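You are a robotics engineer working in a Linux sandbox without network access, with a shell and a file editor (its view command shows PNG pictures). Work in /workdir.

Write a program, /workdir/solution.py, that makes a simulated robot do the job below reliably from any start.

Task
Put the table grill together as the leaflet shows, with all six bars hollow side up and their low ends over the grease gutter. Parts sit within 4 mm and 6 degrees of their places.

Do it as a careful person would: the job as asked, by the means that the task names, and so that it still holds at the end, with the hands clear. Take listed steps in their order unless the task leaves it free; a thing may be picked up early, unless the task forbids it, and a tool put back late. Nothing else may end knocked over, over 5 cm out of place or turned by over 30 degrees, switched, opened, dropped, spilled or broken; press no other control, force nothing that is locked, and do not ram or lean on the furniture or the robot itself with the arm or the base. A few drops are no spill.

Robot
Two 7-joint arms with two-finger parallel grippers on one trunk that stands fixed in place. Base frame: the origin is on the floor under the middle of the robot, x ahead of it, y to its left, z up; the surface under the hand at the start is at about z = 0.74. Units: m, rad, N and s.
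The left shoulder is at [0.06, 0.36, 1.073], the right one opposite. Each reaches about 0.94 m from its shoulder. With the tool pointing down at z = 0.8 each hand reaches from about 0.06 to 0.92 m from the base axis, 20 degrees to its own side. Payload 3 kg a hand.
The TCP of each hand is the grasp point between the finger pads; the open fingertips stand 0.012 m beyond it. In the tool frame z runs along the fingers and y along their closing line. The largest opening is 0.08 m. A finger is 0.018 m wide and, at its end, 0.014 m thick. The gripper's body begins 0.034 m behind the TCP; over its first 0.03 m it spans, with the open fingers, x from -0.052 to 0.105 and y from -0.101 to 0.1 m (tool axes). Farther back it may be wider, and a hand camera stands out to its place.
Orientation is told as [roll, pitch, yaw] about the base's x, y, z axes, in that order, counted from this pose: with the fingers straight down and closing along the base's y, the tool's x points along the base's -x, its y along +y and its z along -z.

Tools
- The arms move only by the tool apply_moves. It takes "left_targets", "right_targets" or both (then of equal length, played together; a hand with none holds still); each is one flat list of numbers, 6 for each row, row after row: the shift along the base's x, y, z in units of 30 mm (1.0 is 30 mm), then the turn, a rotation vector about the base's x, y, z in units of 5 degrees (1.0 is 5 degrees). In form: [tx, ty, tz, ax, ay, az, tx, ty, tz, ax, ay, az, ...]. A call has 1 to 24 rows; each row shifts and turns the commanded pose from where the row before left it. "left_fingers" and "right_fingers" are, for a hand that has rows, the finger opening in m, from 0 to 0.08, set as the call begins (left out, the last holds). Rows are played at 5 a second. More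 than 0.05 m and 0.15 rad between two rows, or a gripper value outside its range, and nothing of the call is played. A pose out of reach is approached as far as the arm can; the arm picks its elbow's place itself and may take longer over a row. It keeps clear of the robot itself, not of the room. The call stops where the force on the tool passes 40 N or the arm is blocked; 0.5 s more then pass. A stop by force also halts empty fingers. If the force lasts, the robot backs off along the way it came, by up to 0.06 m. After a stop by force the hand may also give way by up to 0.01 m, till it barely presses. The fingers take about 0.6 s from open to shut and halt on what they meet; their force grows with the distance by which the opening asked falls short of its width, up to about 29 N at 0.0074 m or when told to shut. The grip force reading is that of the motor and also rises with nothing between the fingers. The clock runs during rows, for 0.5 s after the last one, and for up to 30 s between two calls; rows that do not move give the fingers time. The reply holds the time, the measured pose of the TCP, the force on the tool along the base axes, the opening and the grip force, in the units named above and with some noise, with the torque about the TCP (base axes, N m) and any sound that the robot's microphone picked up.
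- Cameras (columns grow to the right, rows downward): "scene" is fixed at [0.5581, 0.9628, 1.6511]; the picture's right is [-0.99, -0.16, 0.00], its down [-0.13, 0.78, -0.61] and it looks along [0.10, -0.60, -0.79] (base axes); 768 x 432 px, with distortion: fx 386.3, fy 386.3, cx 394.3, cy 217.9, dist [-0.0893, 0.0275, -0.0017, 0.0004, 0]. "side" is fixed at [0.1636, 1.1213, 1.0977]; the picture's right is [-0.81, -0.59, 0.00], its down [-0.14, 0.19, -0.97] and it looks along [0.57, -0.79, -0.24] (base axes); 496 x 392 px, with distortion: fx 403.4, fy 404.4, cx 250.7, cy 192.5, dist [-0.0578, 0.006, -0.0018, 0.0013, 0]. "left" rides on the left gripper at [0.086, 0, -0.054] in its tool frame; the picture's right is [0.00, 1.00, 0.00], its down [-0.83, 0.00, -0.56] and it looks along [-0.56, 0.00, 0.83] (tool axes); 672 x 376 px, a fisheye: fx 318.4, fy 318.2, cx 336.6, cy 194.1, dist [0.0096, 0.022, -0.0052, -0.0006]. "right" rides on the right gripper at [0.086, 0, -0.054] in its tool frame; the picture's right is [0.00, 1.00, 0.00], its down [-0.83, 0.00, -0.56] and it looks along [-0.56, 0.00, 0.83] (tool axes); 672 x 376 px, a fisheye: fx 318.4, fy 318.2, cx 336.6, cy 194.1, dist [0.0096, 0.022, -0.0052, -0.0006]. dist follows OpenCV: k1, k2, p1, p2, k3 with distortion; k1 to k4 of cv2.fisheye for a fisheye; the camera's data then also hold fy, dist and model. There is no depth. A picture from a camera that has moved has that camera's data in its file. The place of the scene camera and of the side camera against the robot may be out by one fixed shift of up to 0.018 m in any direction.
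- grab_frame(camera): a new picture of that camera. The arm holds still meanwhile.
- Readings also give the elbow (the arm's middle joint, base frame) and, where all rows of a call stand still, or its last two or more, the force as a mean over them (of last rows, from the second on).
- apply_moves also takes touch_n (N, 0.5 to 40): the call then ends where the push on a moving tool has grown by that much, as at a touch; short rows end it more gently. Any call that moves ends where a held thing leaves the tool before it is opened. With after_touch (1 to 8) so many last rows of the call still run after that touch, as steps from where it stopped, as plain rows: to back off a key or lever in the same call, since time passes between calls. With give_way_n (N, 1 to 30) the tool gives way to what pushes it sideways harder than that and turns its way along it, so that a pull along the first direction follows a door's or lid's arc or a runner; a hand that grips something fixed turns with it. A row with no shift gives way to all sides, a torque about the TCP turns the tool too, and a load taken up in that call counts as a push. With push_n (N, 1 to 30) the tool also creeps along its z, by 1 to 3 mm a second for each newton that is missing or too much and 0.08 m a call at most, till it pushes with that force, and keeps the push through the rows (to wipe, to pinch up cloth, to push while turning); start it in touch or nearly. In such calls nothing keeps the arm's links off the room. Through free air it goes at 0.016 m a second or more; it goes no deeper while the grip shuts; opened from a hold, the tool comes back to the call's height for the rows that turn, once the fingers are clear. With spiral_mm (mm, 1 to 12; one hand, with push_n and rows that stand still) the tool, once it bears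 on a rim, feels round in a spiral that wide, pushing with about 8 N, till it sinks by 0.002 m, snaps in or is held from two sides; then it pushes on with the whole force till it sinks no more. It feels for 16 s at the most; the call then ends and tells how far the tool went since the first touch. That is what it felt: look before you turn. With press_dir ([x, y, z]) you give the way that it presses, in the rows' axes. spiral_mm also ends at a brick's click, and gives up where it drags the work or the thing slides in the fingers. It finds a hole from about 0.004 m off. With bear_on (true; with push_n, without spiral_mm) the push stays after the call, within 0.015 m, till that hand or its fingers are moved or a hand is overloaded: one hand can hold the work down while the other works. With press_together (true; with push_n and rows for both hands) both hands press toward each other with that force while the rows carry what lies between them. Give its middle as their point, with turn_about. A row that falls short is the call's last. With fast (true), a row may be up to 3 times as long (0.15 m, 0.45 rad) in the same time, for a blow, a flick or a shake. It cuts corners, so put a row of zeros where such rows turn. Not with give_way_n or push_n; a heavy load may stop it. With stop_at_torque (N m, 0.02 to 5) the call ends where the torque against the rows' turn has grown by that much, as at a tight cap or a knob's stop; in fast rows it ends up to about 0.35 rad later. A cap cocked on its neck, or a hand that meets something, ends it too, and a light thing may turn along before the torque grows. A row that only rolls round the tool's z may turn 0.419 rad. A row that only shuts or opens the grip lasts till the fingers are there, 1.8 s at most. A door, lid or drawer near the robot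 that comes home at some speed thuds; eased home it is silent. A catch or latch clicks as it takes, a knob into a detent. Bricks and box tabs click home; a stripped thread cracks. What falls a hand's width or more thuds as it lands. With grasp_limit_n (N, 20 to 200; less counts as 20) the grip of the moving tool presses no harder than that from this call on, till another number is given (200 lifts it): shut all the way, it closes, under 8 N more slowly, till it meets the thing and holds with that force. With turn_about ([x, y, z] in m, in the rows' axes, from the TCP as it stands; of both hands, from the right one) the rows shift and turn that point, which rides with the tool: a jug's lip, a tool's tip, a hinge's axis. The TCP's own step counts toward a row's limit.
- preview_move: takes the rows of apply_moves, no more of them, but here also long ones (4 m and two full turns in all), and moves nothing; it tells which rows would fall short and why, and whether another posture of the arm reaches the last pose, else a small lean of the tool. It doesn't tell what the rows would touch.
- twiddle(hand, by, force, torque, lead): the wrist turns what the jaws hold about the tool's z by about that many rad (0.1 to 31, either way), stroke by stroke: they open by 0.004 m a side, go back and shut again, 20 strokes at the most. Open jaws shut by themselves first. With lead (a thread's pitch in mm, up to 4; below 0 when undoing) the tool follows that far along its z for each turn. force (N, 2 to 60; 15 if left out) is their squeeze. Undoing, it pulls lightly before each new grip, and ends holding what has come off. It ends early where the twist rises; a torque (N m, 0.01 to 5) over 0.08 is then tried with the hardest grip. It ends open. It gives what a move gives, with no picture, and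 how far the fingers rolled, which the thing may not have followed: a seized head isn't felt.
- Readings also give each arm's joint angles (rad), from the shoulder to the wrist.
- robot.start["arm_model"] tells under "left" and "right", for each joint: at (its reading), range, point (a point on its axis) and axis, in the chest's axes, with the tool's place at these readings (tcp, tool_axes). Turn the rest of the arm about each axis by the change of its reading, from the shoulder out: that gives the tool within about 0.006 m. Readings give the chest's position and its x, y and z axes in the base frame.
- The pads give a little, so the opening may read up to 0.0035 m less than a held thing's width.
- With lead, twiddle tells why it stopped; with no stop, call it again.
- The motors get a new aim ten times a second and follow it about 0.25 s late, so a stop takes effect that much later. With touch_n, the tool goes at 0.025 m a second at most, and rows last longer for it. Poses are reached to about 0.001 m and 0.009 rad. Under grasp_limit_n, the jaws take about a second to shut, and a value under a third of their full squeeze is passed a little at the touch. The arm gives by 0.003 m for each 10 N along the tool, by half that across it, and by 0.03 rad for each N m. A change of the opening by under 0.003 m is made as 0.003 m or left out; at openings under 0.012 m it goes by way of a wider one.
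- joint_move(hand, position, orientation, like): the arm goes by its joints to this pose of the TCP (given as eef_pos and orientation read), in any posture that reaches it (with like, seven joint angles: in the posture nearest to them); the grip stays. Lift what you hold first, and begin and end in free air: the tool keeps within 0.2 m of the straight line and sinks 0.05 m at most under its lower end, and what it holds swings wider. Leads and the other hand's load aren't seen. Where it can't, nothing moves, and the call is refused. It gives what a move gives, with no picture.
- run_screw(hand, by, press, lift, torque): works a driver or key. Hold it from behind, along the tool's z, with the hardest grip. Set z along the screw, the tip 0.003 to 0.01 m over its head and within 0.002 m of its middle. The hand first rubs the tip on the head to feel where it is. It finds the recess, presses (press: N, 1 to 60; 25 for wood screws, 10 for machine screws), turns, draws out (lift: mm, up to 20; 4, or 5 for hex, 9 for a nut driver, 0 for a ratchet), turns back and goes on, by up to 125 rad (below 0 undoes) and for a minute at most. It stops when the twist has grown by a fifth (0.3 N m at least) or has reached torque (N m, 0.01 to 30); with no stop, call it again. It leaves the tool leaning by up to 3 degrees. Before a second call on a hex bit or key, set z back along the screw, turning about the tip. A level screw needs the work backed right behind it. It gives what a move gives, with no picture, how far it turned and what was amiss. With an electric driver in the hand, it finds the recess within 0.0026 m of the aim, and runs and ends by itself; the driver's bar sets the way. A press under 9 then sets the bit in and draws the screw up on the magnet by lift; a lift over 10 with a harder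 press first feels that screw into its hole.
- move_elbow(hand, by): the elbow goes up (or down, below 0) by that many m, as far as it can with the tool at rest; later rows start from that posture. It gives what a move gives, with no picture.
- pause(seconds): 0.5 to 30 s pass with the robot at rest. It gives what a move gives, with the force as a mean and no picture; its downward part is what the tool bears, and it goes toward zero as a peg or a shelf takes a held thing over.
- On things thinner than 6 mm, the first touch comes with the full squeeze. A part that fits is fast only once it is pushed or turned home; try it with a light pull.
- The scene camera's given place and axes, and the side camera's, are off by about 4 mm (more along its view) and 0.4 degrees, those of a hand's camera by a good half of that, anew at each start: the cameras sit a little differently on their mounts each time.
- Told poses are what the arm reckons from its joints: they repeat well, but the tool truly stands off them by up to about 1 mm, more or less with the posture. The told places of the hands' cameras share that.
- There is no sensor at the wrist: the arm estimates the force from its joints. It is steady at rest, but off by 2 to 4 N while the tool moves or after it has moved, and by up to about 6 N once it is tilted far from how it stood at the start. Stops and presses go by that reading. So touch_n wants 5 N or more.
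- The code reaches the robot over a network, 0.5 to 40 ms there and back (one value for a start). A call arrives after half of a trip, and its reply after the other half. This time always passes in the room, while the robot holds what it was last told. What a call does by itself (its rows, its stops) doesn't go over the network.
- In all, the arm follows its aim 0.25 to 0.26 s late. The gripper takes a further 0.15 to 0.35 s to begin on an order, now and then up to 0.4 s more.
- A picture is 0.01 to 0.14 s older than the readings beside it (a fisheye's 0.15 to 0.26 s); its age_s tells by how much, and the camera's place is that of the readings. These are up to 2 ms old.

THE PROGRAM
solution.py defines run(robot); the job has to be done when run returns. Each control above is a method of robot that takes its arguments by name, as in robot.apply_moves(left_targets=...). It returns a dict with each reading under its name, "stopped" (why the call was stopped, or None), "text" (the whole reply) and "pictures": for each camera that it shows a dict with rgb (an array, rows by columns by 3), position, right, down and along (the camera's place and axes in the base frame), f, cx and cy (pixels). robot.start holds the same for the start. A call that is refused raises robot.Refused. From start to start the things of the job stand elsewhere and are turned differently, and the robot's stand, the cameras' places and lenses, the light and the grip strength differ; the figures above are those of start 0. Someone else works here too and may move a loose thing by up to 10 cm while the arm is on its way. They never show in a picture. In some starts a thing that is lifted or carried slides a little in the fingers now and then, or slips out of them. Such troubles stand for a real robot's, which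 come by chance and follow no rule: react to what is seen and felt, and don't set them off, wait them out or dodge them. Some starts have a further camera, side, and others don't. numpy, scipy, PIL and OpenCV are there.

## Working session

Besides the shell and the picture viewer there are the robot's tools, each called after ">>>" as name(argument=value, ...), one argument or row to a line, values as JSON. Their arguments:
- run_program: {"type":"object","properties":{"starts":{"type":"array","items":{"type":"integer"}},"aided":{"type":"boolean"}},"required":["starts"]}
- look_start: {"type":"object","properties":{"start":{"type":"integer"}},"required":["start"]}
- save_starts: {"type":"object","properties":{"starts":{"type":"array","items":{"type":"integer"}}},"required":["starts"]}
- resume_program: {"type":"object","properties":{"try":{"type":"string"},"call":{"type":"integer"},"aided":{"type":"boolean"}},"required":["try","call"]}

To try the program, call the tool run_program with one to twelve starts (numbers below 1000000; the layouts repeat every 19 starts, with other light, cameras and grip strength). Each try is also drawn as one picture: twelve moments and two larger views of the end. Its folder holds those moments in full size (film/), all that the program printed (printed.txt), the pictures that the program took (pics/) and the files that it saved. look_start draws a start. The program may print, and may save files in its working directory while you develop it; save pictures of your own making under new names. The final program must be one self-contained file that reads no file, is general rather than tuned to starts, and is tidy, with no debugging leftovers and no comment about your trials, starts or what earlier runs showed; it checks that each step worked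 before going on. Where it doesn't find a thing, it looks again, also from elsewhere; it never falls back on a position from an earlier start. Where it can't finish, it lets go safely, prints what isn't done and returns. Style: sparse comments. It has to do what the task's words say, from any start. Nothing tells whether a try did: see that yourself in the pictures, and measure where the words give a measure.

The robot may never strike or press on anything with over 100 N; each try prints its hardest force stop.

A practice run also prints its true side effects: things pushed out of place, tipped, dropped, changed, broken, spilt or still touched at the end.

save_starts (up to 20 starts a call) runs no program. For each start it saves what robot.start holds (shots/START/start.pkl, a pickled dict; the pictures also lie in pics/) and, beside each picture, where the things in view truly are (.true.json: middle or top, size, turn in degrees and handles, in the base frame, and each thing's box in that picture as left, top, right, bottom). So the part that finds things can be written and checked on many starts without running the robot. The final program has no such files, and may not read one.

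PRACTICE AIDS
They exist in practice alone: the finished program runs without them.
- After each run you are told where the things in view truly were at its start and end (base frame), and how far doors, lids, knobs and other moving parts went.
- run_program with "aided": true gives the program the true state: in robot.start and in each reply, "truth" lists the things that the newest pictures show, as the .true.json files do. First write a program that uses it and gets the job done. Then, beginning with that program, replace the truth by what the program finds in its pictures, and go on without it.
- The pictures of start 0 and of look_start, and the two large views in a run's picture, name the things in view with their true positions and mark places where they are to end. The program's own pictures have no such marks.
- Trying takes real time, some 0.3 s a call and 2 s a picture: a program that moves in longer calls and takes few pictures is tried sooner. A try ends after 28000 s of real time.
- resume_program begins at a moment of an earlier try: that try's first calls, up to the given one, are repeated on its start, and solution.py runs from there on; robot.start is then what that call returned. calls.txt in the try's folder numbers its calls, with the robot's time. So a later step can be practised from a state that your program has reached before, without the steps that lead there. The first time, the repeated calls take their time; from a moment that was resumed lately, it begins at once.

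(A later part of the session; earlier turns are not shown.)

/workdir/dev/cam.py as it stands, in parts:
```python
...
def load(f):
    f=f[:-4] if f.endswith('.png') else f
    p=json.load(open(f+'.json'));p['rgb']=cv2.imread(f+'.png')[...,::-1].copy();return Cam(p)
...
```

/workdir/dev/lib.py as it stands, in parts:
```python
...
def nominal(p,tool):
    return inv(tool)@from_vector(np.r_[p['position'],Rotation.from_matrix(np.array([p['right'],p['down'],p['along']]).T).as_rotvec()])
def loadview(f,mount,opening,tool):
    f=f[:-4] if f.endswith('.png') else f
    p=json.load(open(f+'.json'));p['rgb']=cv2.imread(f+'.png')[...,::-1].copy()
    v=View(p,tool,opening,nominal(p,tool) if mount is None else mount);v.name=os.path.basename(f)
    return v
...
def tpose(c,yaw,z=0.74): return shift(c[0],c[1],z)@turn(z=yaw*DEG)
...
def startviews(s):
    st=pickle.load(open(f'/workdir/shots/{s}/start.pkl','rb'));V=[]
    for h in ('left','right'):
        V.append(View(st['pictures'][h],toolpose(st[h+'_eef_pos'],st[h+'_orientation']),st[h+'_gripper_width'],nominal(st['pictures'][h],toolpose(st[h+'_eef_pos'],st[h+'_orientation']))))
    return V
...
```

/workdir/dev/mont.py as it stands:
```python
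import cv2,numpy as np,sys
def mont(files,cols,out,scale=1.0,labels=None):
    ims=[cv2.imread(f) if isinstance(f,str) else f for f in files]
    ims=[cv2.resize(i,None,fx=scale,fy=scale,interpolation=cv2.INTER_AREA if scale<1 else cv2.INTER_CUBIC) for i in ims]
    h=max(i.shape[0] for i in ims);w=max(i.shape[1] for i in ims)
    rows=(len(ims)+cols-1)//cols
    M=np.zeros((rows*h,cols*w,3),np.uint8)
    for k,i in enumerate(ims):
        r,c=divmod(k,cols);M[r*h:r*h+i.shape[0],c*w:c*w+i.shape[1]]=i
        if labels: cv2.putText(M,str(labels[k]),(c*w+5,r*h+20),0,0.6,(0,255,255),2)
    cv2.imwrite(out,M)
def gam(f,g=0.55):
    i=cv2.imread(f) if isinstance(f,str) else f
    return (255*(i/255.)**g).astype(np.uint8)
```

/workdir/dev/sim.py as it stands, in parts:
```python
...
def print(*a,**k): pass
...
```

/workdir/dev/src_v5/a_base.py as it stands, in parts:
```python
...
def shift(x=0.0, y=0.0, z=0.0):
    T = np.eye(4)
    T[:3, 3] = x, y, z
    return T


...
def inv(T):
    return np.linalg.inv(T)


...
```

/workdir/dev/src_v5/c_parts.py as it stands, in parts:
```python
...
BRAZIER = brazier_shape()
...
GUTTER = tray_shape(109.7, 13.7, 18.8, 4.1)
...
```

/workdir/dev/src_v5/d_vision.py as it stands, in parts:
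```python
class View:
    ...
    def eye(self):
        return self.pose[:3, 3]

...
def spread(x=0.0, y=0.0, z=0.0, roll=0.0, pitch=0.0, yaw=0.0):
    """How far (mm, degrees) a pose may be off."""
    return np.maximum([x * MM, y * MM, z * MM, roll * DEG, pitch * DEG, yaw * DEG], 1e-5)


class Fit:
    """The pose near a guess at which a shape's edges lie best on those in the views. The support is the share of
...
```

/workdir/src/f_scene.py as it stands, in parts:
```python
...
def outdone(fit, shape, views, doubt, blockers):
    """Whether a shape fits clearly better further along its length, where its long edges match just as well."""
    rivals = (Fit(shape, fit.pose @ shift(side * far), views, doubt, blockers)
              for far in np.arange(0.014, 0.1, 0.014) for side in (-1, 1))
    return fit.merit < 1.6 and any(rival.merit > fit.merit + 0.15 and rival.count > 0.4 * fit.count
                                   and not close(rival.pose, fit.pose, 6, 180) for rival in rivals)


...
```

>>> run_program(
  starts=[356],
)

```text
start 356: the program ran to its end; ended at 482 s after 248 calls; force stops 0; side effects: none; picture: runs/064_start356/film.png
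truly, at the start (base frame, m): table brazier middle [0.743, 0.167, 0.789], turned -95.0 degrees; coal pan middle [0.788, 0.637, 0.754], turned 116.0 degrees; grease gutter middle [0.569, 0.191, 0.75], turned -93.0 degrees; notched rail middle [0.69, 0.423, 0.771], turned 2.0 degrees; notched rail middle [0.691, 0.373, 0.771], turned 2.0 degrees; grill bar middle [0.701, -0.059, 0.769], turned -112.0 degrees; grill bar middle [0.687, -0.096, 0.769], turned -112.0 degrees; grill bar middle [0.672, -0.133, 0.769], turned -112.0 degrees; grill bar middle [0.657, -0.171, 0.769], turned -112.0 degrees; grill bar middle [0.642, -0.208, 0.769], turned -112.0 degrees; grill bar middle [0.628, -0.245, 0.769], turned -112.0 degrees; notched block middle [0.664, -0.152, 0.754], turned -112.0 degrees; slotted block middle [0.691, 0.398, 0.752], turned -88.0 degrees
truly, at the end (base frame, m): table brazier middle [0.743, 0.167, 0.789], turned -95.0 degrees; coal pan middle [0.761, 0.165, 0.778], turned 85.0 degrees; grease gutter middle [0.663, 0.175, 0.808], turned -96.0 degrees; notched rail middle [0.702, 0.17, 0.823], turned -95.0 degrees; notched rail middle [0.821, 0.161, 0.831], turned -95.0 degrees; grill bar middle [0.739, 0.077, 0.846], turned 86.0 degrees; grill bar middle [0.754, 0.22, 0.846], turned -94.0 degrees; grill bar middle [0.747, 0.148, 0.846], turned -94.0 degrees; grill bar middle [0.75, 0.184, 0.846], turned -94.0 degrees; grill bar middle [0.756, 0.256, 0.846], turned -94.0 degrees; grill bar middle [0.744, 0.112, 0.846], turned -94.0 degrees; slotted block middle [0.691, 0.398, 0.752], turned -88.0 degrees
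The grill is put together.
```

```bash
cd /workdir/dev; cat > t73.py <<'E'
from lib import *
d='/workdir/runs/063_start356/pics/'
mount=startviews(0)[1].mount
def lv(n,opening):
    p=json.load(open(d+n+'_right.json'));cam=nominal(p,np.eye(4));return loadview(d+n+'_right.png',mount,opening,cam@inv(mount))
B=tpose((0.743,0.167),-95)@shift(y=0.018);G0=tpose((0.569,0.191),-93);bl=[(BRAZIER,B)]
for n,doubt in (('120',spread(3,3,.7,0,0,1)),('123',spread(2,2,.7,0,0,.5))):
    v=lv(n,.011);F=Fit(GUTTER,G0,[v],doubt,bl);print(n,'%.2f %.2f'%(F.support,F.merit),'moved?',outdone(F,GUTTER,[v],doubt,bl))
E
OMP_NUM_THREADS=1 python3 t73.py; cat mkresume.py; cat ../exp/x17.py | head -40
```

```text
120 0.99 1.97 moved? False
123 0.71 0.83 moved? True
import sys,json,glob,pickle
d=glob.glob('/workdir/runs/'+sys.argv[1]+'*')[0];call=int(sys.argv[2])
s=[x for x in json.load(open(d+'/snaps.json')) if x['call']<=call][-1]
n=int(d.split('start')[-1].split('_')[0])
st=pickle.load(open(f'/workdir/shots/{n%19}/start.pkl','rb'))
import numpy as np
def plain(x):
    if isinstance(x,dict): return {k:plain(v) for k,v in x.items()}
    if isinstance(x,(list,tuple,np.ndarray)): return [plain(v) for v in x]
    return x.item() if hasattr(x,'item') else x
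s['extra']=s.get('extra') or {k:plain(st[k]) for k in ('arm_model','chest position')}
open('/workdir/exp/state.py','w').write('STATE='+repr(s)+'''
def restore(self):
    if not JOB: JOB.append(self)
    S=self.scene;S.front=tuple(STATE['front']);T=list(S.things);self.overview=True
    if not STATE.get('v'): T[1],T[2]=T[2],T[1]
    for a,m in zip(self.arms,STATE['mounts']): a.mount[:]=m
    for t,d in zip(T,STATE['things']):
        c=d['carrier'];t.seat=d['seat'] and np.array(d['seat']);t.place=d['place'];t.lost=d['lost']
        if d.get('flat'): t.become(FLAT_KIND)
        t.carrier=None if c is None else {a.name:a for a in self.arms}[c] if isinstance(c,str) else T[c]
    for k in ('goal','origin'):
        b=STATE.get(k)
        if b: setattr(self,k,Berth(np.array(b[0]),None if b[1] is None else T[b[1]],b[2]))
    self.arranged=True
    if 'after_restore' in globals(): after_restore(self)
Job.survey=restore
_spy=Spy.__init__
def spy(s,r):
    _spy(s,r);s.start=dict(STATE['extra'],**r.start);NCALL[0]=%d
    s.start['pictures']={a:r.grab_frame(camera=a)['pictures'][a] for a in ('left','right')}
Spy.__init__=spy
'''%call)
print('snapshot at call',s['call'])
_pick=Job.pick
PLAN={}
def pick(self,arm,part,grip,goal):
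    _pick(self,arm,part,grip,goal)
    if part.kind is RAIL_KIND:
        if not PLAN:
            rng=np.random.default_rng(int(self.robot.start['left_eef_pos'][0]*1e5));PLAN.update(n=int(rng.integers(2)),h=rng.uniform(0.06,0.12),y=rng.choice([-1,1])*rng.uniform(3,6)*MM)
        if PLAN['n']==0:
            PLAN['n']=-9;start=self.origin.pose
            arm.slide(shift(*start[:3,1]*PLAN['y']+(PLAN['h']-0.04)*UP)@arm.aim);arm.fingers(0.014);arm.fingers(0.0)
            print('dropped',len(self.scene.todo(RAIL_KIND)),'h%.0f y%.0f'%(PLAN['h']/MM,PLAN['y']/MM))
        PLAN['n']-=1
Job.pick=pick
_adv=Job.advance
def advance(self):
    if self.scene.next_kind() is GUTTER_KIND: raise Stuck('enough')
    _adv(self)
Job.advance=advance
```

```bash
cd /workdir; cp solution.py dev/final_v6.py; cp -r src dev/src_v6; cat dev/grade2.py; head -c 600 dev/end063.txt
```

```text
"""grade2.py FILE: lines 'start: brazier x y yaw | pan x y z yaw | gutter ... | rails ... | bars ...' in mm, degrees"""
import sys,numpy as np
for line in open(sys.argv[1]):
    if not line.strip(): continue
    s,rest=line.split(':');G=[np.array(g.split(),float) for g in rest.split('|')]
    b=G[0];pan,gut,rails,bars=(g.reshape(-1,4) for g in G[1:])
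    # the yaw is told to 1 degree only: take the value within that rounding which the rails and bars agree with
    def errs(yaw):
        a=np.radians(yaw);R=np.array([[np.cos(a),np.sin(a)],[-np.sin(a),np.cos(a)]])
        loc=lambda t:np.r_[R@(t[:2]-b[:2])-[0,18],t[2]]
        E={'pan':[loc(pan[0])-[0,0,778]],'gut':[loc(gut[0])-[0,-99.5,808]],'rail':[loc(t)-([0,60,831] if loc(t)[1]>0 else [0,-60,823]) for t in rails]}
        E['bar']=[v-[x,-12,846] for v,x in zip(sorted((loc(t) for t in bars),key=lambda v:v[0]),np.linspace(-90,90,6))]
        return E
    worst=lambda E:max(np.linalg.norm(e) for v in E.values() for e in v)
    E=errs(b[2]);W=[worst(errs(b[2]+d)) for d in np.linspace(-.5,.5,11)]
    yaws=np.r_[pan[:,3],gut[:,3],rails[:,3],bars[:,3]];dy=np.abs((yaws-b[2]+90)%180-90).max()
    print(s,'n',len(rails),len(bars),'worst %.1f mm (%.1f-%.1f)'%(worst(E),min(W),max(W)),'yaw %.0f'%dy,{k:round(float(max(np.linalg.norm(e) for e in v)),1) for k,v in E.items()})
352: 707 207 81 | 690 209 778 -100 | 786 194 808 -99 | 748 201 823 -99 630 219 831 -99 | 704 226 846 -99 715 297 846 -99 709 261 846 -99 698 190 846 -99 687 119 846 -99 692 155 846 -99
353: 737 90 -90 | 754 90 778 -90 | 655 90 808 -90 | 814 90 831 -90 694 90 823 -90 | 742 36 846 -90 741 0 846 -90 742 72 846 -90 742 108 846 -90 742 144 846 -90 741 180 846 -90
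354: 744 245 -93 | 762 245 778 87 | 663 249 808 -93 | 702 247 823 -93 822 242 831 -93 | 749 263 846 -93 747 191 846 -93 748 227 846 -93 752 299 846 -93 753 335 846 -93 746 155 846 -93
355: 738 86 -87 | 756 86 778 93 | 657 82 808 -87 | 815 
```

>>> run_program(
  starts=[364,365,366,367,368,369,370,371,372,373,374,375],
)

```text
start 364: the program ran to its end; ended at 542 s after 277 calls; force stops 0; side effects: none; picture: runs/065_start364/film.png
truly, at the start (base frame, m): table brazier middle [0.75, 0.168, 0.789], turned -92.0 degrees; coal pan middle [0.723, 0.635, 0.754], turned 68.0 degrees; grease gutter middle [0.592, 0.066, 0.75], turned -100.0 degrees; notched rail middle [0.805, 0.444, 0.771], turned -2.0 degrees; notched rail middle [0.803, 0.394, 0.771], turned -2.0 degrees; grill bar middle [0.84, -0.076, 0.769], turned -120.0 degrees; grill bar middle [0.82, -0.111, 0.769], turned -120.0 degrees; grill bar middle [0.8, -0.146, 0.769], turned -120.0 degrees; grill bar middle [0.78, -0.181, 0.769], turned -120.0 degrees; grill bar middle [0.761, -0.215, 0.769], turned -120.0 degrees; grill bar middle [0.741, -0.25, 0.769], turned -120.0 degrees; notched block middle [0.79, -0.163, 0.754], turned -120.0 degrees
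truly, at the end (base frame, m): table brazier middle [0.632, 0.153, 0.789], turned -91.0 degrees; coal pan middle [0.65, 0.153, 0.778], turned 90.0 degrees; grease gutter middle [0.551, 0.154, 0.808], turned -91.0 degrees; notched rail middle [0.71, 0.152, 0.831], turned -91.0 degrees; notched rail middle [0.59, 0.154, 0.823], turned -91.0 degrees; grill bar middle [0.639, 0.243, 0.846], turned -91.0 degrees; grill bar middle [0.638, 0.207, 0.846], turned -91.0 degrees; grill bar middle [0.638, 0.171, 0.846], turned -91.0 degrees; grill bar middle [0.636, 0.063, 0.846], turned -91.0 degrees; grill bar middle [0.636, 0.099, 0.846], turned -91.0 degrees; grill bar middle [0.637, 0.135, 0.846], turned -91.0 degrees
The grill is put together.

start 365: the program ran to its end; ended at 472 s after 248 calls; force stops 0; side effects: none; picture: runs/065_start365/film.png
truly, at the start (base frame, m): table brazier middle [0.778, 0.216, 0.789], turned -87.0 degrees; coal pan middle [0.781, 0.685, 0.754], turned 149.0 degrees; grease gutter middle [0.634, 0.341, 0.75], turned -92.0 degrees; notched rail middle [0.779, 0.533, 0.771], turned -1.0 degrees; notched rail middle [0.778, 0.483, 0.771], turned -1.0 degrees; grill bar middle [0.685, -0.012, 0.769], turned -68.0 degrees; grill bar middle [0.701, -0.049, 0.769], turned -68.0 degrees; grill bar middle [0.716, -0.086, 0.769], turned -68.0 degrees; grill bar middle [0.731, -0.123, 0.769], turned -68.0 degrees; grill bar middle [0.746, -0.16, 0.769], turned -68.0 degrees; grill bar middle [0.762, -0.197, 0.769], turned -68.0 degrees; notched block middle [0.723, -0.104, 0.754], turned -68.0 degrees; slotted block middle [0.778, 0.508, 0.752], turned -91.0 degrees
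truly, at the end (base frame, m): table brazier middle [0.778, 0.216, 0.789], turned -87.0 degrees; coal pan middle [0.795, 0.216, 0.778], turned 94.0 degrees; grease gutter middle [0.696, 0.211, 0.808], turned -87.0 degrees; notched rail middle [0.736, 0.214, 0.823], turned -87.0 degrees; notched rail middle [0.855, 0.22, 0.831], turned -87.0 degrees; grill bar middle [0.784, 0.198, 0.846], turned 93.0 degrees; grill bar middle [0.782, 0.234, 0.846], turned 93.0 degrees; grill bar middle [0.78, 0.27, 0.846], turned -87.0 degrees; grill bar middle [0.777, 0.306, 0.846], turned -87.0 degrees; grill bar middle [0.788, 0.126, 0.846], turned -87.0 degrees; grill bar middle [0.785, 0.162, 0.846], turned -87.0 degrees
The grill is put together.

start 366: the program ran to its end; ended at 707 s after 336 calls; force stops 0; side effects: none; picture: runs/065_start366/film.png
truly, at the start (base frame, m): table brazier middle [0.843, 0.012, 0.789], turned -92.0 degrees; coal pan middle [0.84, 0.482, 0.754], turned 8.0 degrees; grease gutter middle [0.638, 0.007, 0.75], turned 84.0 degrees; notched rail middle [0.794, 0.298, 0.771], turned 8.0 degrees; notched rail middle [0.8, 0.249, 0.771], turned 8.0 degrees; grill bar middle [0.786, -0.204, 0.769], turned -89.0 degrees; grill bar middle [0.786, -0.244, 0.769], turned -89.0 degrees; grill bar middle [0.787, -0.284, 0.769], turned -89.0 degrees; grill bar middle [0.788, -0.324, 0.769], turned -89.0 degrees; grill bar middle [0.789, -0.364, 0.769], turned -89.0 degrees; grill bar middle [0.79, -0.404, 0.769], turned -89.0 degrees; slotted block middle [0.797, 0.273, 0.752], turned -82.0 degrees; notched block middle [0.788, -0.304, 0.754], turned -89.0 degrees
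truly, at the end (base frame, m): table brazier middle [0.663, 0.052, 0.789], turned -92.0 degrees; coal pan middle [0.681, 0.051, 0.778], turned -92.0 degrees; grease gutter middle [0.582, 0.055, 0.808], turned 88.0 degrees; notched rail middle [0.741, 0.049, 0.831], turned -92.0 degrees; notched rail middle [0.621, 0.053, 0.823], turned -92.0 degrees; grill bar middle [0.786, -0.204, 0.769], turned -89.0 degrees; grill bar middle [0.786, -0.244, 0.769], turned -89.0 degrees; grill bar middle [0.787, -0.284, 0.769], turned -89.0 degrees; grill bar middle [0.713, -0.117, 0.745], turned -91.0 degrees; grill bar middle [0.665, -0.039, 0.846], turned -92.0 degrees; grill bar middle [0.67, 0.105, 0.846], turned -92.0 degrees
Trying again: the right arm was stopped on its way.
Trying again: the gutter has left the fingers.
Trying again: the right arm was stopped on its way.
Trying again: the bar has left the fingers.
Trying again: the bar is no longer where it was.
Trying again: the bar is no longer where it was.
Stopping: the bar could not be found.
Not in place: 4 x bar

start 367: the program ran to its end; ended at 599 s after 308 calls; force stops 0; side effects: none; picture: runs/065_start367/film.png
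truly, at the start (base frame, m): table brazier middle [0.789, 0.171, 0.789], turned -89.0 degrees; coal pan middle [0.681, 0.626, 0.754], turned -92.0 degrees; grease gutter middle [0.622, 0.167, 0.75], turned -78.0 degrees; notched rail middle [0.708, 0.441, 0.771], turned 5.0 degrees; notched rail middle [0.712, 0.391, 0.771], turned 5.0 degrees; grill bar middle [0.665, -0.055, 0.769], turned -78.0 degrees; grill bar middle [0.673, -0.095, 0.769], turned -78.0 degrees; grill bar middle [0.682, -0.134, 0.769], turned -78.0 degrees; grill bar middle [0.69, -0.173, 0.769], turned -78.0 degrees; grill bar middle [0.698, -0.212, 0.769], turned -78.0 degrees; grill bar middle [0.707, -0.251, 0.769], turned -78.0 degrees; notched block middle [0.686, -0.153, 0.754], turned -78.0 degrees; slotted block middle [0.71, 0.416, 0.752], turned -85.0 degrees
truly, at the end (base frame, m): table brazier middle [0.732, 0.155, 0.789], turned -89.0 degrees; coal pan middle [0.749, 0.156, 0.778], turned -89.0 degrees; grease gutter middle [0.652, 0.154, 0.808], turned -89.0 degrees; notched rail middle [0.81, 0.157, 0.831], turned -89.0 degrees; notched rail middle [0.69, 0.154, 0.823], turned -88.0 degrees; grill bar middle [0.735, 0.245, 0.846], turned -89.0 degrees; grill bar middle [0.735, 0.209, 0.846], turned -89.0 degrees; grill bar middle [0.736, 0.173, 0.846], turned -89.0 degrees; grill bar middle [0.739, 0.065, 0.846], turned -89.0 degrees; grill bar middle [0.737, 0.137, 0.846], turned -89.0 degrees; grill bar middle [0.739, 0.101, 0.846], turned -89.0 degrees; slotted block middle [0.71, 0.416, 0.752], turned -85.0 degrees
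The grill is put together.

start 368: the program ran to its end; ended at 545 s after 276 calls; force stops 0; side effects: none; picture: runs/065_start368/film.png
truly, at the start (base frame, m): table brazier middle [0.899, 0.104, 0.789], turned -93.0 degrees; coal pan middle [0.833, 0.521, 0.754], turned 164.0 degrees; grease gutter middle [0.684, 0.273, 0.75], turned -99.0 degrees; notched rail middle [0.864, 0.37, 0.771], turned -4.0 degrees; notched rail middle [0.861, 0.32, 0.771], turned -4.0 degrees; grill bar middle [0.773, -0.115, 0.769], turned -98.0 degrees; grill bar middle [0.767, -0.155, 0.769], turned -98.0 degrees; grill bar middle [0.762, -0.194, 0.769], turned -98.0 degrees; grill bar middle [0.756, -0.234, 0.769], turned -98.0 degrees; grill bar middle [0.751, -0.274, 0.769], turned -98.0 degrees; grill bar middle [0.746, -0.313, 0.769], turned -98.0 degrees; notched block middle [0.759, -0.214, 0.754], turned -98.0 degrees
truly, at the end (base frame, m): table brazier middle [0.723, 0.125, 0.789], turned -93.0 degrees; coal pan middle [0.741, 0.124, 0.778], turned 87.0 degrees; grease gutter middle [0.641, 0.129, 0.808], turned -93.0 degrees; notched rail middle [0.801, 0.122, 0.831], turned -93.0 degrees; notched rail middle [0.68, 0.127, 0.823], turned 87.0 degrees; grill bar middle [0.724, 0.035, 0.846], turned -93.0 degrees; grill bar middle [0.731, 0.215, 0.846], turned -93.0 degrees; grill bar middle [0.727, 0.107, 0.846], turned -93.0 degrees; grill bar middle [0.725, 0.071, 0.846], turned -93.0 degrees; grill bar middle [0.729, 0.143, 0.846], turned -93.0 degrees; grill bar middle [0.73, 0.179, 0.846], turned -93.0 degrees
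The grill is put together.

start 369: the program ran to its end; ended at 520 s after 277 calls; force stops 0; side effects: none; picture: runs/065_start369/film.png
truly, at the start (base frame, m): table brazier middle [0.781, 0.201, 0.789], turned 0.0 degrees; coal pan middle [0.662, 0.708, 0.754], turned -67.0 degrees; grease gutter middle [0.711, 0.34, 0.75], turned -4.0 degrees; notched rail middle [0.785, 0.512, 0.771], turned 4.0 degrees; notched rail middle [0.788, 0.462, 0.771], turned 4.0 degrees; grill bar middle [0.639, -0.035, 0.769], turned -56.0 degrees; grill bar middle [0.661, -0.068, 0.769], turned -56.0 degrees; grill bar middle [0.683, -0.102, 0.769], turned -56.0 degrees; grill bar middle [0.706, -0.135, 0.769], turned -56.0 degrees; grill bar middle [0.728, -0.168, 0.769], turned -56.0 degrees; grill bar middle [0.75, -0.202, 0.769], turned -56.0 degrees; notched block middle [0.695, -0.118, 0.754], turned -56.0 degrees
truly, at the end (base frame, m): table brazier middle [0.718, 0.172, 0.789], turned 2.0 degrees; coal pan middle [0.717, 0.19, 0.778], turned 2.0 degrees; grease gutter middle [0.721, 0.091, 0.808], turned 2.0 degrees; notched rail middle [0.72, 0.13, 0.823], turned 2.0 degrees; notched rail middle [0.715, 0.249, 0.831], turned 2.0 degrees; grill bar middle [0.772, 0.181, 0.846], turned -178.0 degrees; grill bar middle [0.808, 0.183, 0.846], turned 2.0 degrees; grill bar middle [0.736, 0.178, 0.846], turned -178.0 degrees; grill bar middle [0.628, 0.174, 0.846], turned 2.0 degrees; grill bar middle [0.664, 0.175, 0.846], turned 2.0 degrees; grill bar middle [0.7, 0.178, 0.846], turned 2.0 degrees
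Trying again: the brazier is no longer where it was.
The grill is put together.

start 370: the program ran to its end; ended at 537 s after 277 calls; force stops 0; side effects: none; picture: runs/065_start370/film.png
truly, at the start (base frame, m): table brazier middle [0.813, 0.06, 0.789], turned -85.0 degrees; coal pan middle [0.749, 0.505, 0.754], turned 57.0 degrees; grease gutter middle [0.623, 0.169, 0.75], turned -86.0 degrees; notched rail middle [0.821, 0.329, 0.771], turned 6.0 degrees; notched rail middle [0.827, 0.279, 0.771], turned 6.0 degrees; grill bar middle [0.742, -0.182, 0.769], turned -95.0 degrees; grill bar middle [0.738, -0.222, 0.769], turned -95.0 degrees; grill bar middle [0.734, -0.262, 0.769], turned -95.0 degrees; grill bar middle [0.731, -0.301, 0.769], turned -95.0 degrees; grill bar middle [0.727, -0.341, 0.769], turned -95.0 degrees; grill bar middle [0.724, -0.381, 0.769], turned -95.0 degrees; notched block middle [0.733, -0.281, 0.754], turned -95.0 degrees; slotted block middle [0.824, 0.304, 0.752], turned -84.0 degrees
truly, at the end (base frame, m): table brazier middle [0.696, 0.044, 0.789], turned -85.0 degrees; coal pan middle [0.713, 0.046, 0.778], turned 96.0 degrees; grease gutter middle [0.615, 0.036, 0.808], turned -84.0 degrees; notched rail middle [0.654, 0.04, 0.823], turned -84.0 degrees; notched rail middle [0.774, 0.052, 0.831], turned -85.0 degrees; grill bar middle [0.692, 0.134, 0.846], turned 96.0 degrees; grill bar middle [0.699, 0.063, 0.846], turned -84.0 degrees; grill bar middle [0.696, 0.099, 0.846], turned -84.0 degrees; grill bar middle [0.703, 0.027, 0.846], turned -84.0 degrees; grill bar middle [0.709, -0.045, 0.846], turned -84.0 degrees; grill bar middle [0.706, -0.009, 0.846], turned -84.0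 degrees
The grill is put together.

start 371: the program ran to its end; ended at 564 s after 289 calls; force stops 0; side effects: none; picture: runs/065_start371/film.png
truly, at the start (base frame, m): table brazier middle [0.823, 0.221, 0.789], turned 80.0 degrees; coal pan middle [0.765, 0.692, 0.754], turned 153.0 degrees; grease gutter middle [0.646, 0.213, 0.75], turned -92.0 degrees; notched rail middle [0.751, 0.51, 0.771], turned 3.0 degrees; notched rail middle [0.753, 0.46, 0.771], turned 3.0 degrees; grill bar middle [0.791, -0.05, 0.769], turned -120.0 degrees; grill bar middle [0.771, -0.084, 0.769], turned -120.0 degrees; grill bar middle [0.751, -0.119, 0.769], turned -120.0 degrees; grill bar middle [0.731, -0.154, 0.769], turned -120.0 degrees; grill bar middle [0.711, -0.188, 0.769], turned -120.0 degrees; grill bar middle [0.691, -0.223, 0.769], turned -120.0 degrees; notched block middle [0.741, -0.136, 0.754], turned -120.0 degrees; slotted block middle [0.752, 0.485, 0.752], turned -87.0 degrees
truly, at the end (base frame, m): table brazier middle [0.706, 0.206, 0.789], turned 81.0 degrees; coal pan middle [0.688, 0.209, 0.778], turned -99.0 degrees; grease gutter middle [0.785, 0.193, 0.808], turned -99.0 degrees; notched rail middle [0.748, 0.2, 0.823], turned -99.0 degrees; notched rail middle [0.629, 0.219, 0.831], turned -99.0 degrees; grill bar middle [0.713, 0.297, 0.846], turned -99.0 degrees; grill bar middle [0.709, 0.261, 0.846], turned -99.0 degrees; grill bar middle [0.701, 0.226, 0.846], turned -99.0 degrees; grill bar middle [0.697, 0.19, 0.846], turned -99.0 degrees; grill bar middle [0.685, 0.119, 0.846], turned -99.0 degrees; grill bar middle [0.691, 0.155, 0.846], turned -99.0 degrees
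The grill is put together.

start 372: the program ran to its end; ended at 516 s after 266 calls; force stops 0; side effects: none; picture: runs/065_start372/film.png
truly, at the start (base frame, m): table brazier middle [0.737, 0.09, 0.789], turned -90.0 degrees; coal pan middle [0.755, 0.532, 0.754], turned 10.0 degrees; grease gutter middle [0.578, 0.156, 0.75], turned -101.0 degrees; notched rail middle [0.723, 0.372, 0.771], turned -5.0 degrees; notched rail middle [0.719, 0.322, 0.771], turned -5.0 degrees; grill bar middle [0.826, -0.196, 0.769], turned -123.0 degrees; grill bar middle [0.804, -0.229, 0.769], turned -123.0 degrees; grill bar middle [0.782, -0.263, 0.769], turned -123.0 degrees; grill bar middle [0.76, -0.296, 0.769], turned -123.0 degrees; grill bar middle [0.738, -0.33, 0.769], turned -123.0 degrees; grill bar middle [0.716, -0.363, 0.769], turned -123.0 degrees; notched block middle [0.771, -0.28, 0.754], turned -123.0 degrees; slotted block middle [0.721, 0.347, 0.752], turned -95.0 degrees
truly, at the end (base frame, m): table brazier middle [0.737, 0.09, 0.789], turned -90.0 degrees; coal pan middle [0.755, 0.09, 0.778], turned -90.0 degrees; grease gutter middle [0.655, 0.09, 0.808], turned -90.0 degrees; notched rail middle [0.814, 0.09, 0.831], turned -90.0 degrees; notched rail middle [0.694, 0.09, 0.823], turned -90.0 degrees; grill bar middle [0.742, 0.072, 0.846], turned -90.0 degrees; grill bar middle [0.741, 0.036, 0.846], turned -90.0 degrees; grill bar middle [0.742, 0.0, 0.846], turned -90.0 degrees; grill bar middle [0.741, 0.108, 0.846], turned -90.0 degrees; grill bar middle [0.741, 0.144, 0.846], turned -90.0 degrees; grill bar middle [0.741, 0.18, 0.846], turned -90.0 degrees
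Trying again: the coal pan is no longer where it was.
Trying again: the gutter is no longer where it was.
The grill is put together.

start 373: the program ran to its end; ended at 505 s after 263 calls; force stops 0; side effects: none; picture: runs/065_start373/film.png
truly, at the start (base frame, m): table brazier middle [0.803, 0.229, 0.789], turned -93.0 degrees; coal pan middle [0.846, 0.674, 0.754], turned 50.0 degrees; grease gutter middle [0.574, -0.094, 0.75], turned -85.0 degrees; notched rail middle [0.674, 0.48, 0.771], turned 2.0 degrees; notched rail middle [0.675, 0.43, 0.771], turned 2.0 degrees; grill bar middle [0.721, 0.017, 0.769], turned -86.0 degrees; grill bar middle [0.723, -0.023, 0.769], turned -86.0 degrees; grill bar middle [0.726, -0.062, 0.769], turned -86.0 degrees; grill bar middle [0.729, -0.102, 0.769], turned -86.0 degrees; grill bar middle [0.731, -0.142, 0.769], turned -86.0 degrees; grill bar middle [0.734, -0.182, 0.769], turned -86.0 degrees; notched block middle [0.727, -0.082, 0.754], turned -86.0 degrees
truly, at the end (base frame, m): table brazier middle [0.744, 0.247, 0.789], turned -93.0 degrees; coal pan middle [0.761, 0.246, 0.778], turned 87.0 degrees; grease gutter middle [0.662, 0.25, 0.808], turned -93.0 degrees; notched rail middle [0.702, 0.249, 0.823], turned -93.0 degrees; notched rail middle [0.821, 0.244, 0.831], turned -93.0 degrees; grill bar middle [0.746, 0.193, 0.846], turned -93.0 degrees; grill bar middle [0.748, 0.229, 0.846], turned -93.0 degrees; grill bar middle [0.75, 0.265, 0.846], turned -93.0 degrees; grill bar middle [0.751, 0.301, 0.846], turned -93.0 degrees; grill bar middle [0.753, 0.337, 0.846], turned -93.0 degrees; grill bar middle [0.745, 0.157, 0.846], turned -93.0 degrees; slotted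 block middle [0.674, 0.455, 0.752], turned -89.0 degrees
The grill is put together.

start 374: the program ran to its end; ended at 490 s after 255 calls; force stops 0; side effects: none; picture: runs/065_start374/film.png
truly, at the start (base frame, m): table brazier middle [0.818, 0.103, 0.789], turned -87.0 degrees; coal pan middle [0.717, 0.582, 0.754], turned 70.0 degrees; grease gutter middle [0.569, 0.17, 0.75], turned -92.0 degrees; notched rail middle [0.781, 0.374, 0.771], turned 9.0 degrees; notched rail middle [0.789, 0.325, 0.771], turned 9.0 degrees; grill bar middle [0.62, -0.106, 0.769], turned -78.0 degrees; grill bar middle [0.628, -0.145, 0.769], turned -78.0 degrees; grill bar middle [0.636, -0.185, 0.769], turned -78.0 degrees; grill bar middle [0.644, -0.224, 0.769], turned -78.0 degrees; grill bar middle [0.652, -0.263, 0.769], turned -78.0 degrees; grill bar middle [0.66, -0.302, 0.769], turned -78.0 degrees; notched block middle [0.64, -0.204, 0.754], turned -78.0 degrees; slotted block middle [0.785, 0.349, 0.752], turned -81.0 degrees
truly, at the end (base frame, m): table brazier middle [0.74, 0.087, 0.789], turned -87.0 degrees; coal pan middle [0.758, 0.089, 0.778], turned 94.0 degrees; grease gutter middle [0.659, 0.082, 0.808], turned -86.0 degrees; notched rail middle [0.817, 0.091, 0.831], turned -87.0 degrees; notched rail middle [0.698, 0.085, 0.823], turned -87.0 degrees; grill bar middle [0.74, 0.178, 0.846], turned -87.0 degrees; grill bar middle [0.741, 0.142, 0.846], turned -87.0 degrees; grill bar middle [0.746, 0.07, 0.846], turned -87.0 degrees; grill bar middle [0.748, 0.034, 0.846], turned -87.0 degrees; grill bar middle [0.75, -0.002, 0.846], turned -87.0 degrees; grill bar middle [0.745, 0.106, 0.846], turned -87.0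 degrees
The grill is put together.

start 375: the program ran to its end; ended at 515 s after 264 calls; force stops 0; side effects: none; picture: runs/065_start375/film.png
truly, at the start (base frame, m): table brazier middle [0.743, 0.167, 0.789], turned -95.0 degrees; coal pan middle [0.788, 0.637, 0.754], turned 116.0 degrees; grease gutter middle [0.569, 0.191, 0.75], turned -93.0 degrees; notched rail middle [0.69, 0.423, 0.771], turned 2.0 degrees; notched rail middle [0.691, 0.373, 0.771], turned 2.0 degrees; grill bar middle [0.701, -0.059, 0.769], turned -112.0 degrees; grill bar middle [0.687, -0.096, 0.769], turned -112.0 degrees; grill bar middle [0.672, -0.133, 0.769], turned -112.0 degrees; grill bar middle [0.657, -0.171, 0.769], turned -112.0 degrees; grill bar middle [0.642, -0.208, 0.769], turned -112.0 degrees; grill bar middle [0.628, -0.245, 0.769], turned -112.0 degrees; slotted block middle [0.691, 0.398, 0.752], turned -88.0 degrees; notched block middle [0.664, -0.152, 0.754], turned -112.0 degrees
truly, at the end (base frame, m): table brazier middle [0.743, 0.167, 0.789], turned -95.0 degrees; coal pan middle [0.761, 0.166, 0.778], turned 85.0 degrees; grease gutter middle [0.663, 0.174, 0.808], turned -95.0 degrees; notched rail middle [0.701, 0.171, 0.823], turned -95.0 degrees; notched rail middle [0.821, 0.161, 0.831], turned -95.0 degrees; grill bar middle [0.74, 0.077, 0.846], turned 85.0 degrees; grill bar middle [0.747, 0.149, 0.846], turned -95.0 degrees; grill bar middle [0.754, 0.221, 0.846], turned -95.0 degrees; grill bar middle [0.75, 0.185, 0.846], turned -95.0 degrees; grill bar middle [0.757, 0.256, 0.846], turned -95.0 degrees; grill bar middle [0.744, 0.113, 0.846], turned -95.0 degrees; slotted block middle [0.691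, 0.397, 0.752], turned -88.0 degrees
Trying again: the gutter is no longer where it was.
The grill is put together.
```

View /workdir/runs/065_start366/film.png

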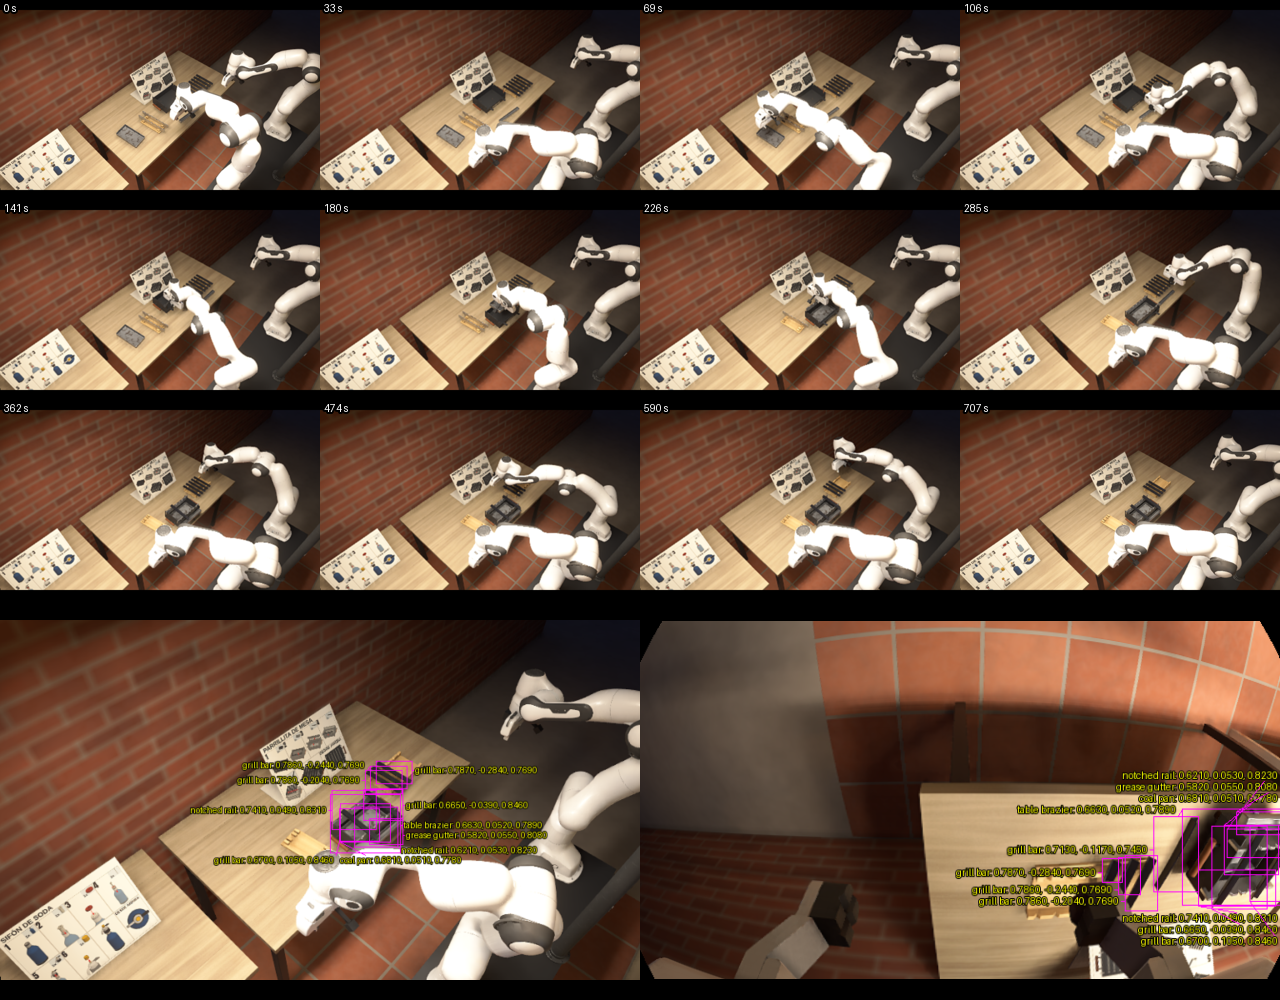

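```bash
cd /workdir/runs/065_start366; ls pics | grep -E "png" | tail -45 | tr '\n' ' '; echo; sed -n '255,336p' calls.txt | cut -c1-110 | awk 'NR%1==0' | head -90
```

```text
265_right.png 268_left.png 270_left.png 272_left.png 275_right.png 277_right.png 280_right.png 283_left.png 286_right.png 288_right.png 292_left.png 294_left.png 297_right.png 299_right.png 301_right.png 304_right.png 308_right.png 310_right.png 312_right.png 315_left.png 318_right.png 320_right.png 322_right.png 325_right.png 328_left.png 330_left.png 332_left.png 334_left.png 337_right.png 339_right.png 343_left.png 345_left.png 347_left.png 350_right.png 353_left.png 355_left.png 359_right.png 361_right.png 364_left.png 367_right.png 369_right.png 372_left.png 374_left.png 378_right.png 380_right.png 
255 533.8 s apply_moves
256 537.4 s apply_moves
257 537.4 s grab_frame
258 540.1 s apply_moves
259 540.1 s grab_frame
260 544.0 s apply_moves
261 544.0 s grab_frame
262 550.2 s apply_moves
263 551.8 s apply_moves
264 551.8 s grab_frame
265 557.8 s apply_moves
266 559.3 s apply_moves
267 559.3 s grab_frame
268 561.0 s apply_moves
269 561.0 s grab_frame
270 564.1 s apply_moves
271 564.1 s grab_frame
272 568.0 s apply_moves
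273 573.8 s apply_moves
274 573.8 s grab_frame
275 579.0 s apply_moves
276 581.9 s apply_moves
277 581.9 s grab_frame
278 583.7 s apply_moves
279 583.7 s grab_frame
280 587.0 s apply_moves
281 587.0 s grab_frame
282 590.1 s apply_moves
283 590.1 s grab_frame
284 593.8 s apply_moves
285 598.9 s apply_moves
286 598.9 s grab_frame
287 600.3 s apply_moves
288 600.3 s grab_frame
289 604.3 s apply_moves
290 604.3 s grab_frame
291 607.0 s apply_moves
292 607.0 s grab_frame
293 610.5 s apply_moves
294 614.1 s apply_moves
295 614.1 s grab_frame
296 616.8 s apply_moves
297 616.8 s grab_frame
298 623.3 s apply_moves
299 627.5 s apply_moves
300 627.5 s grab_frame
301 628.9 s apply_moves
302 628.9 s grab_frame
303 633.5 s apply_moves
304 633.5 s grab_frame
305 637.2 s apply_moves
306 641.9 s apply_moves
307 641.9 s grab_frame
308 646.6 s apply_moves
309 648.9 s apply_moves
310 648.9 s grab_frame
311 651.6 s apply_moves
312 651.7 s grab_frame
313 654.8 s apply_moves
314 657.9 s apply_moves
315 657.9 s grab_frame
316 660.6 s apply_moves
317 660.6 s grab_frame
318 666.6 s apply_moves
319 670.8 s apply_moves
320 670.8 s grab_frame
321 675.0 s apply_moves
322 679.3 s apply_moves
323 679.3 s grab_frame
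324 680.9 s apply_moves
325 680.9 s grab_frame
326 684.9 s apply_moves
327 687.8 s apply_moves
328 687.8 s grab_frame
329 690.5 s apply_moves
330 690.5 s grab_frame
331 694.0 s apply_moves
332 697.6 s apply_moves
333 697.6 s grab_frame
334 700.3 s apply_moves
335 700.3 s grab_frame
336 706.6 s apply_moves
```

```bash
cd /workdir/dev; cat mont.py; ls ../runs/065_start366/pics | grep png | sed -n '58,84p' | tr '\n' ' '; python3 - <<'E'
import cv2,numpy as np
from mont import *
d='/workdir/runs/065_start366/pics/'
ims=[gam(cv2.imread(d+n+'.png'),0.7) for n in ('265_right','277_right','280_right','286_right','297_right','301_right')]
mont(ims,2,'m1.png')
E
```

```text
import cv2,numpy as np,sys
def mont(files,cols,out,scale=1.0,labels=None):
    ims=[cv2.imread(f) if isinstance(f,str) else f for f in files]
    ims=[cv2.resize(i,None,fx=scale,fy=scale,interpolation=cv2.INTER_AREA if scale<1 else cv2.INTER_CUBIC) for i in ims]
    h=max(i.shape[0] for i in ims);w=max(i.shape[1] for i in ims)
    rows=(len(ims)+cols-1)//cols
    M=np.zeros((rows*h,cols*w,3),np.uint8)
    for k,i in enumerate(ims):
        r,c=divmod(k,cols);M[r*h:r*h+i.shape[0],c*w:c*w+i.shape[1]]=i
        if labels: cv2.putText(M,str(labels[k]),(c*w+5,r*h+20),0,0.6,(0,255,255),2)
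    cv2.imwrite(out,M)
def gam(f,g=0.55):
    i=cv2.imread(f) if isinstance(f,str) else f
    return (255*(i/255.)**g).astype(np.uint8)
210_right.png 214_right.png 217_right.png 221_right.png 223_right.png 227_right.png 234_right.png 236_right.png 238_right.png 240_right.png 243_right.png 245_right.png 248_left.png 250_left.png 253_right.png 256_right.png 259_left.png 261_left.png 265_right.png 268_left.png 270_left.png 272_left.png 275_right.png 277_right.png 280_right.png 283_left.png 286_right.png 
```

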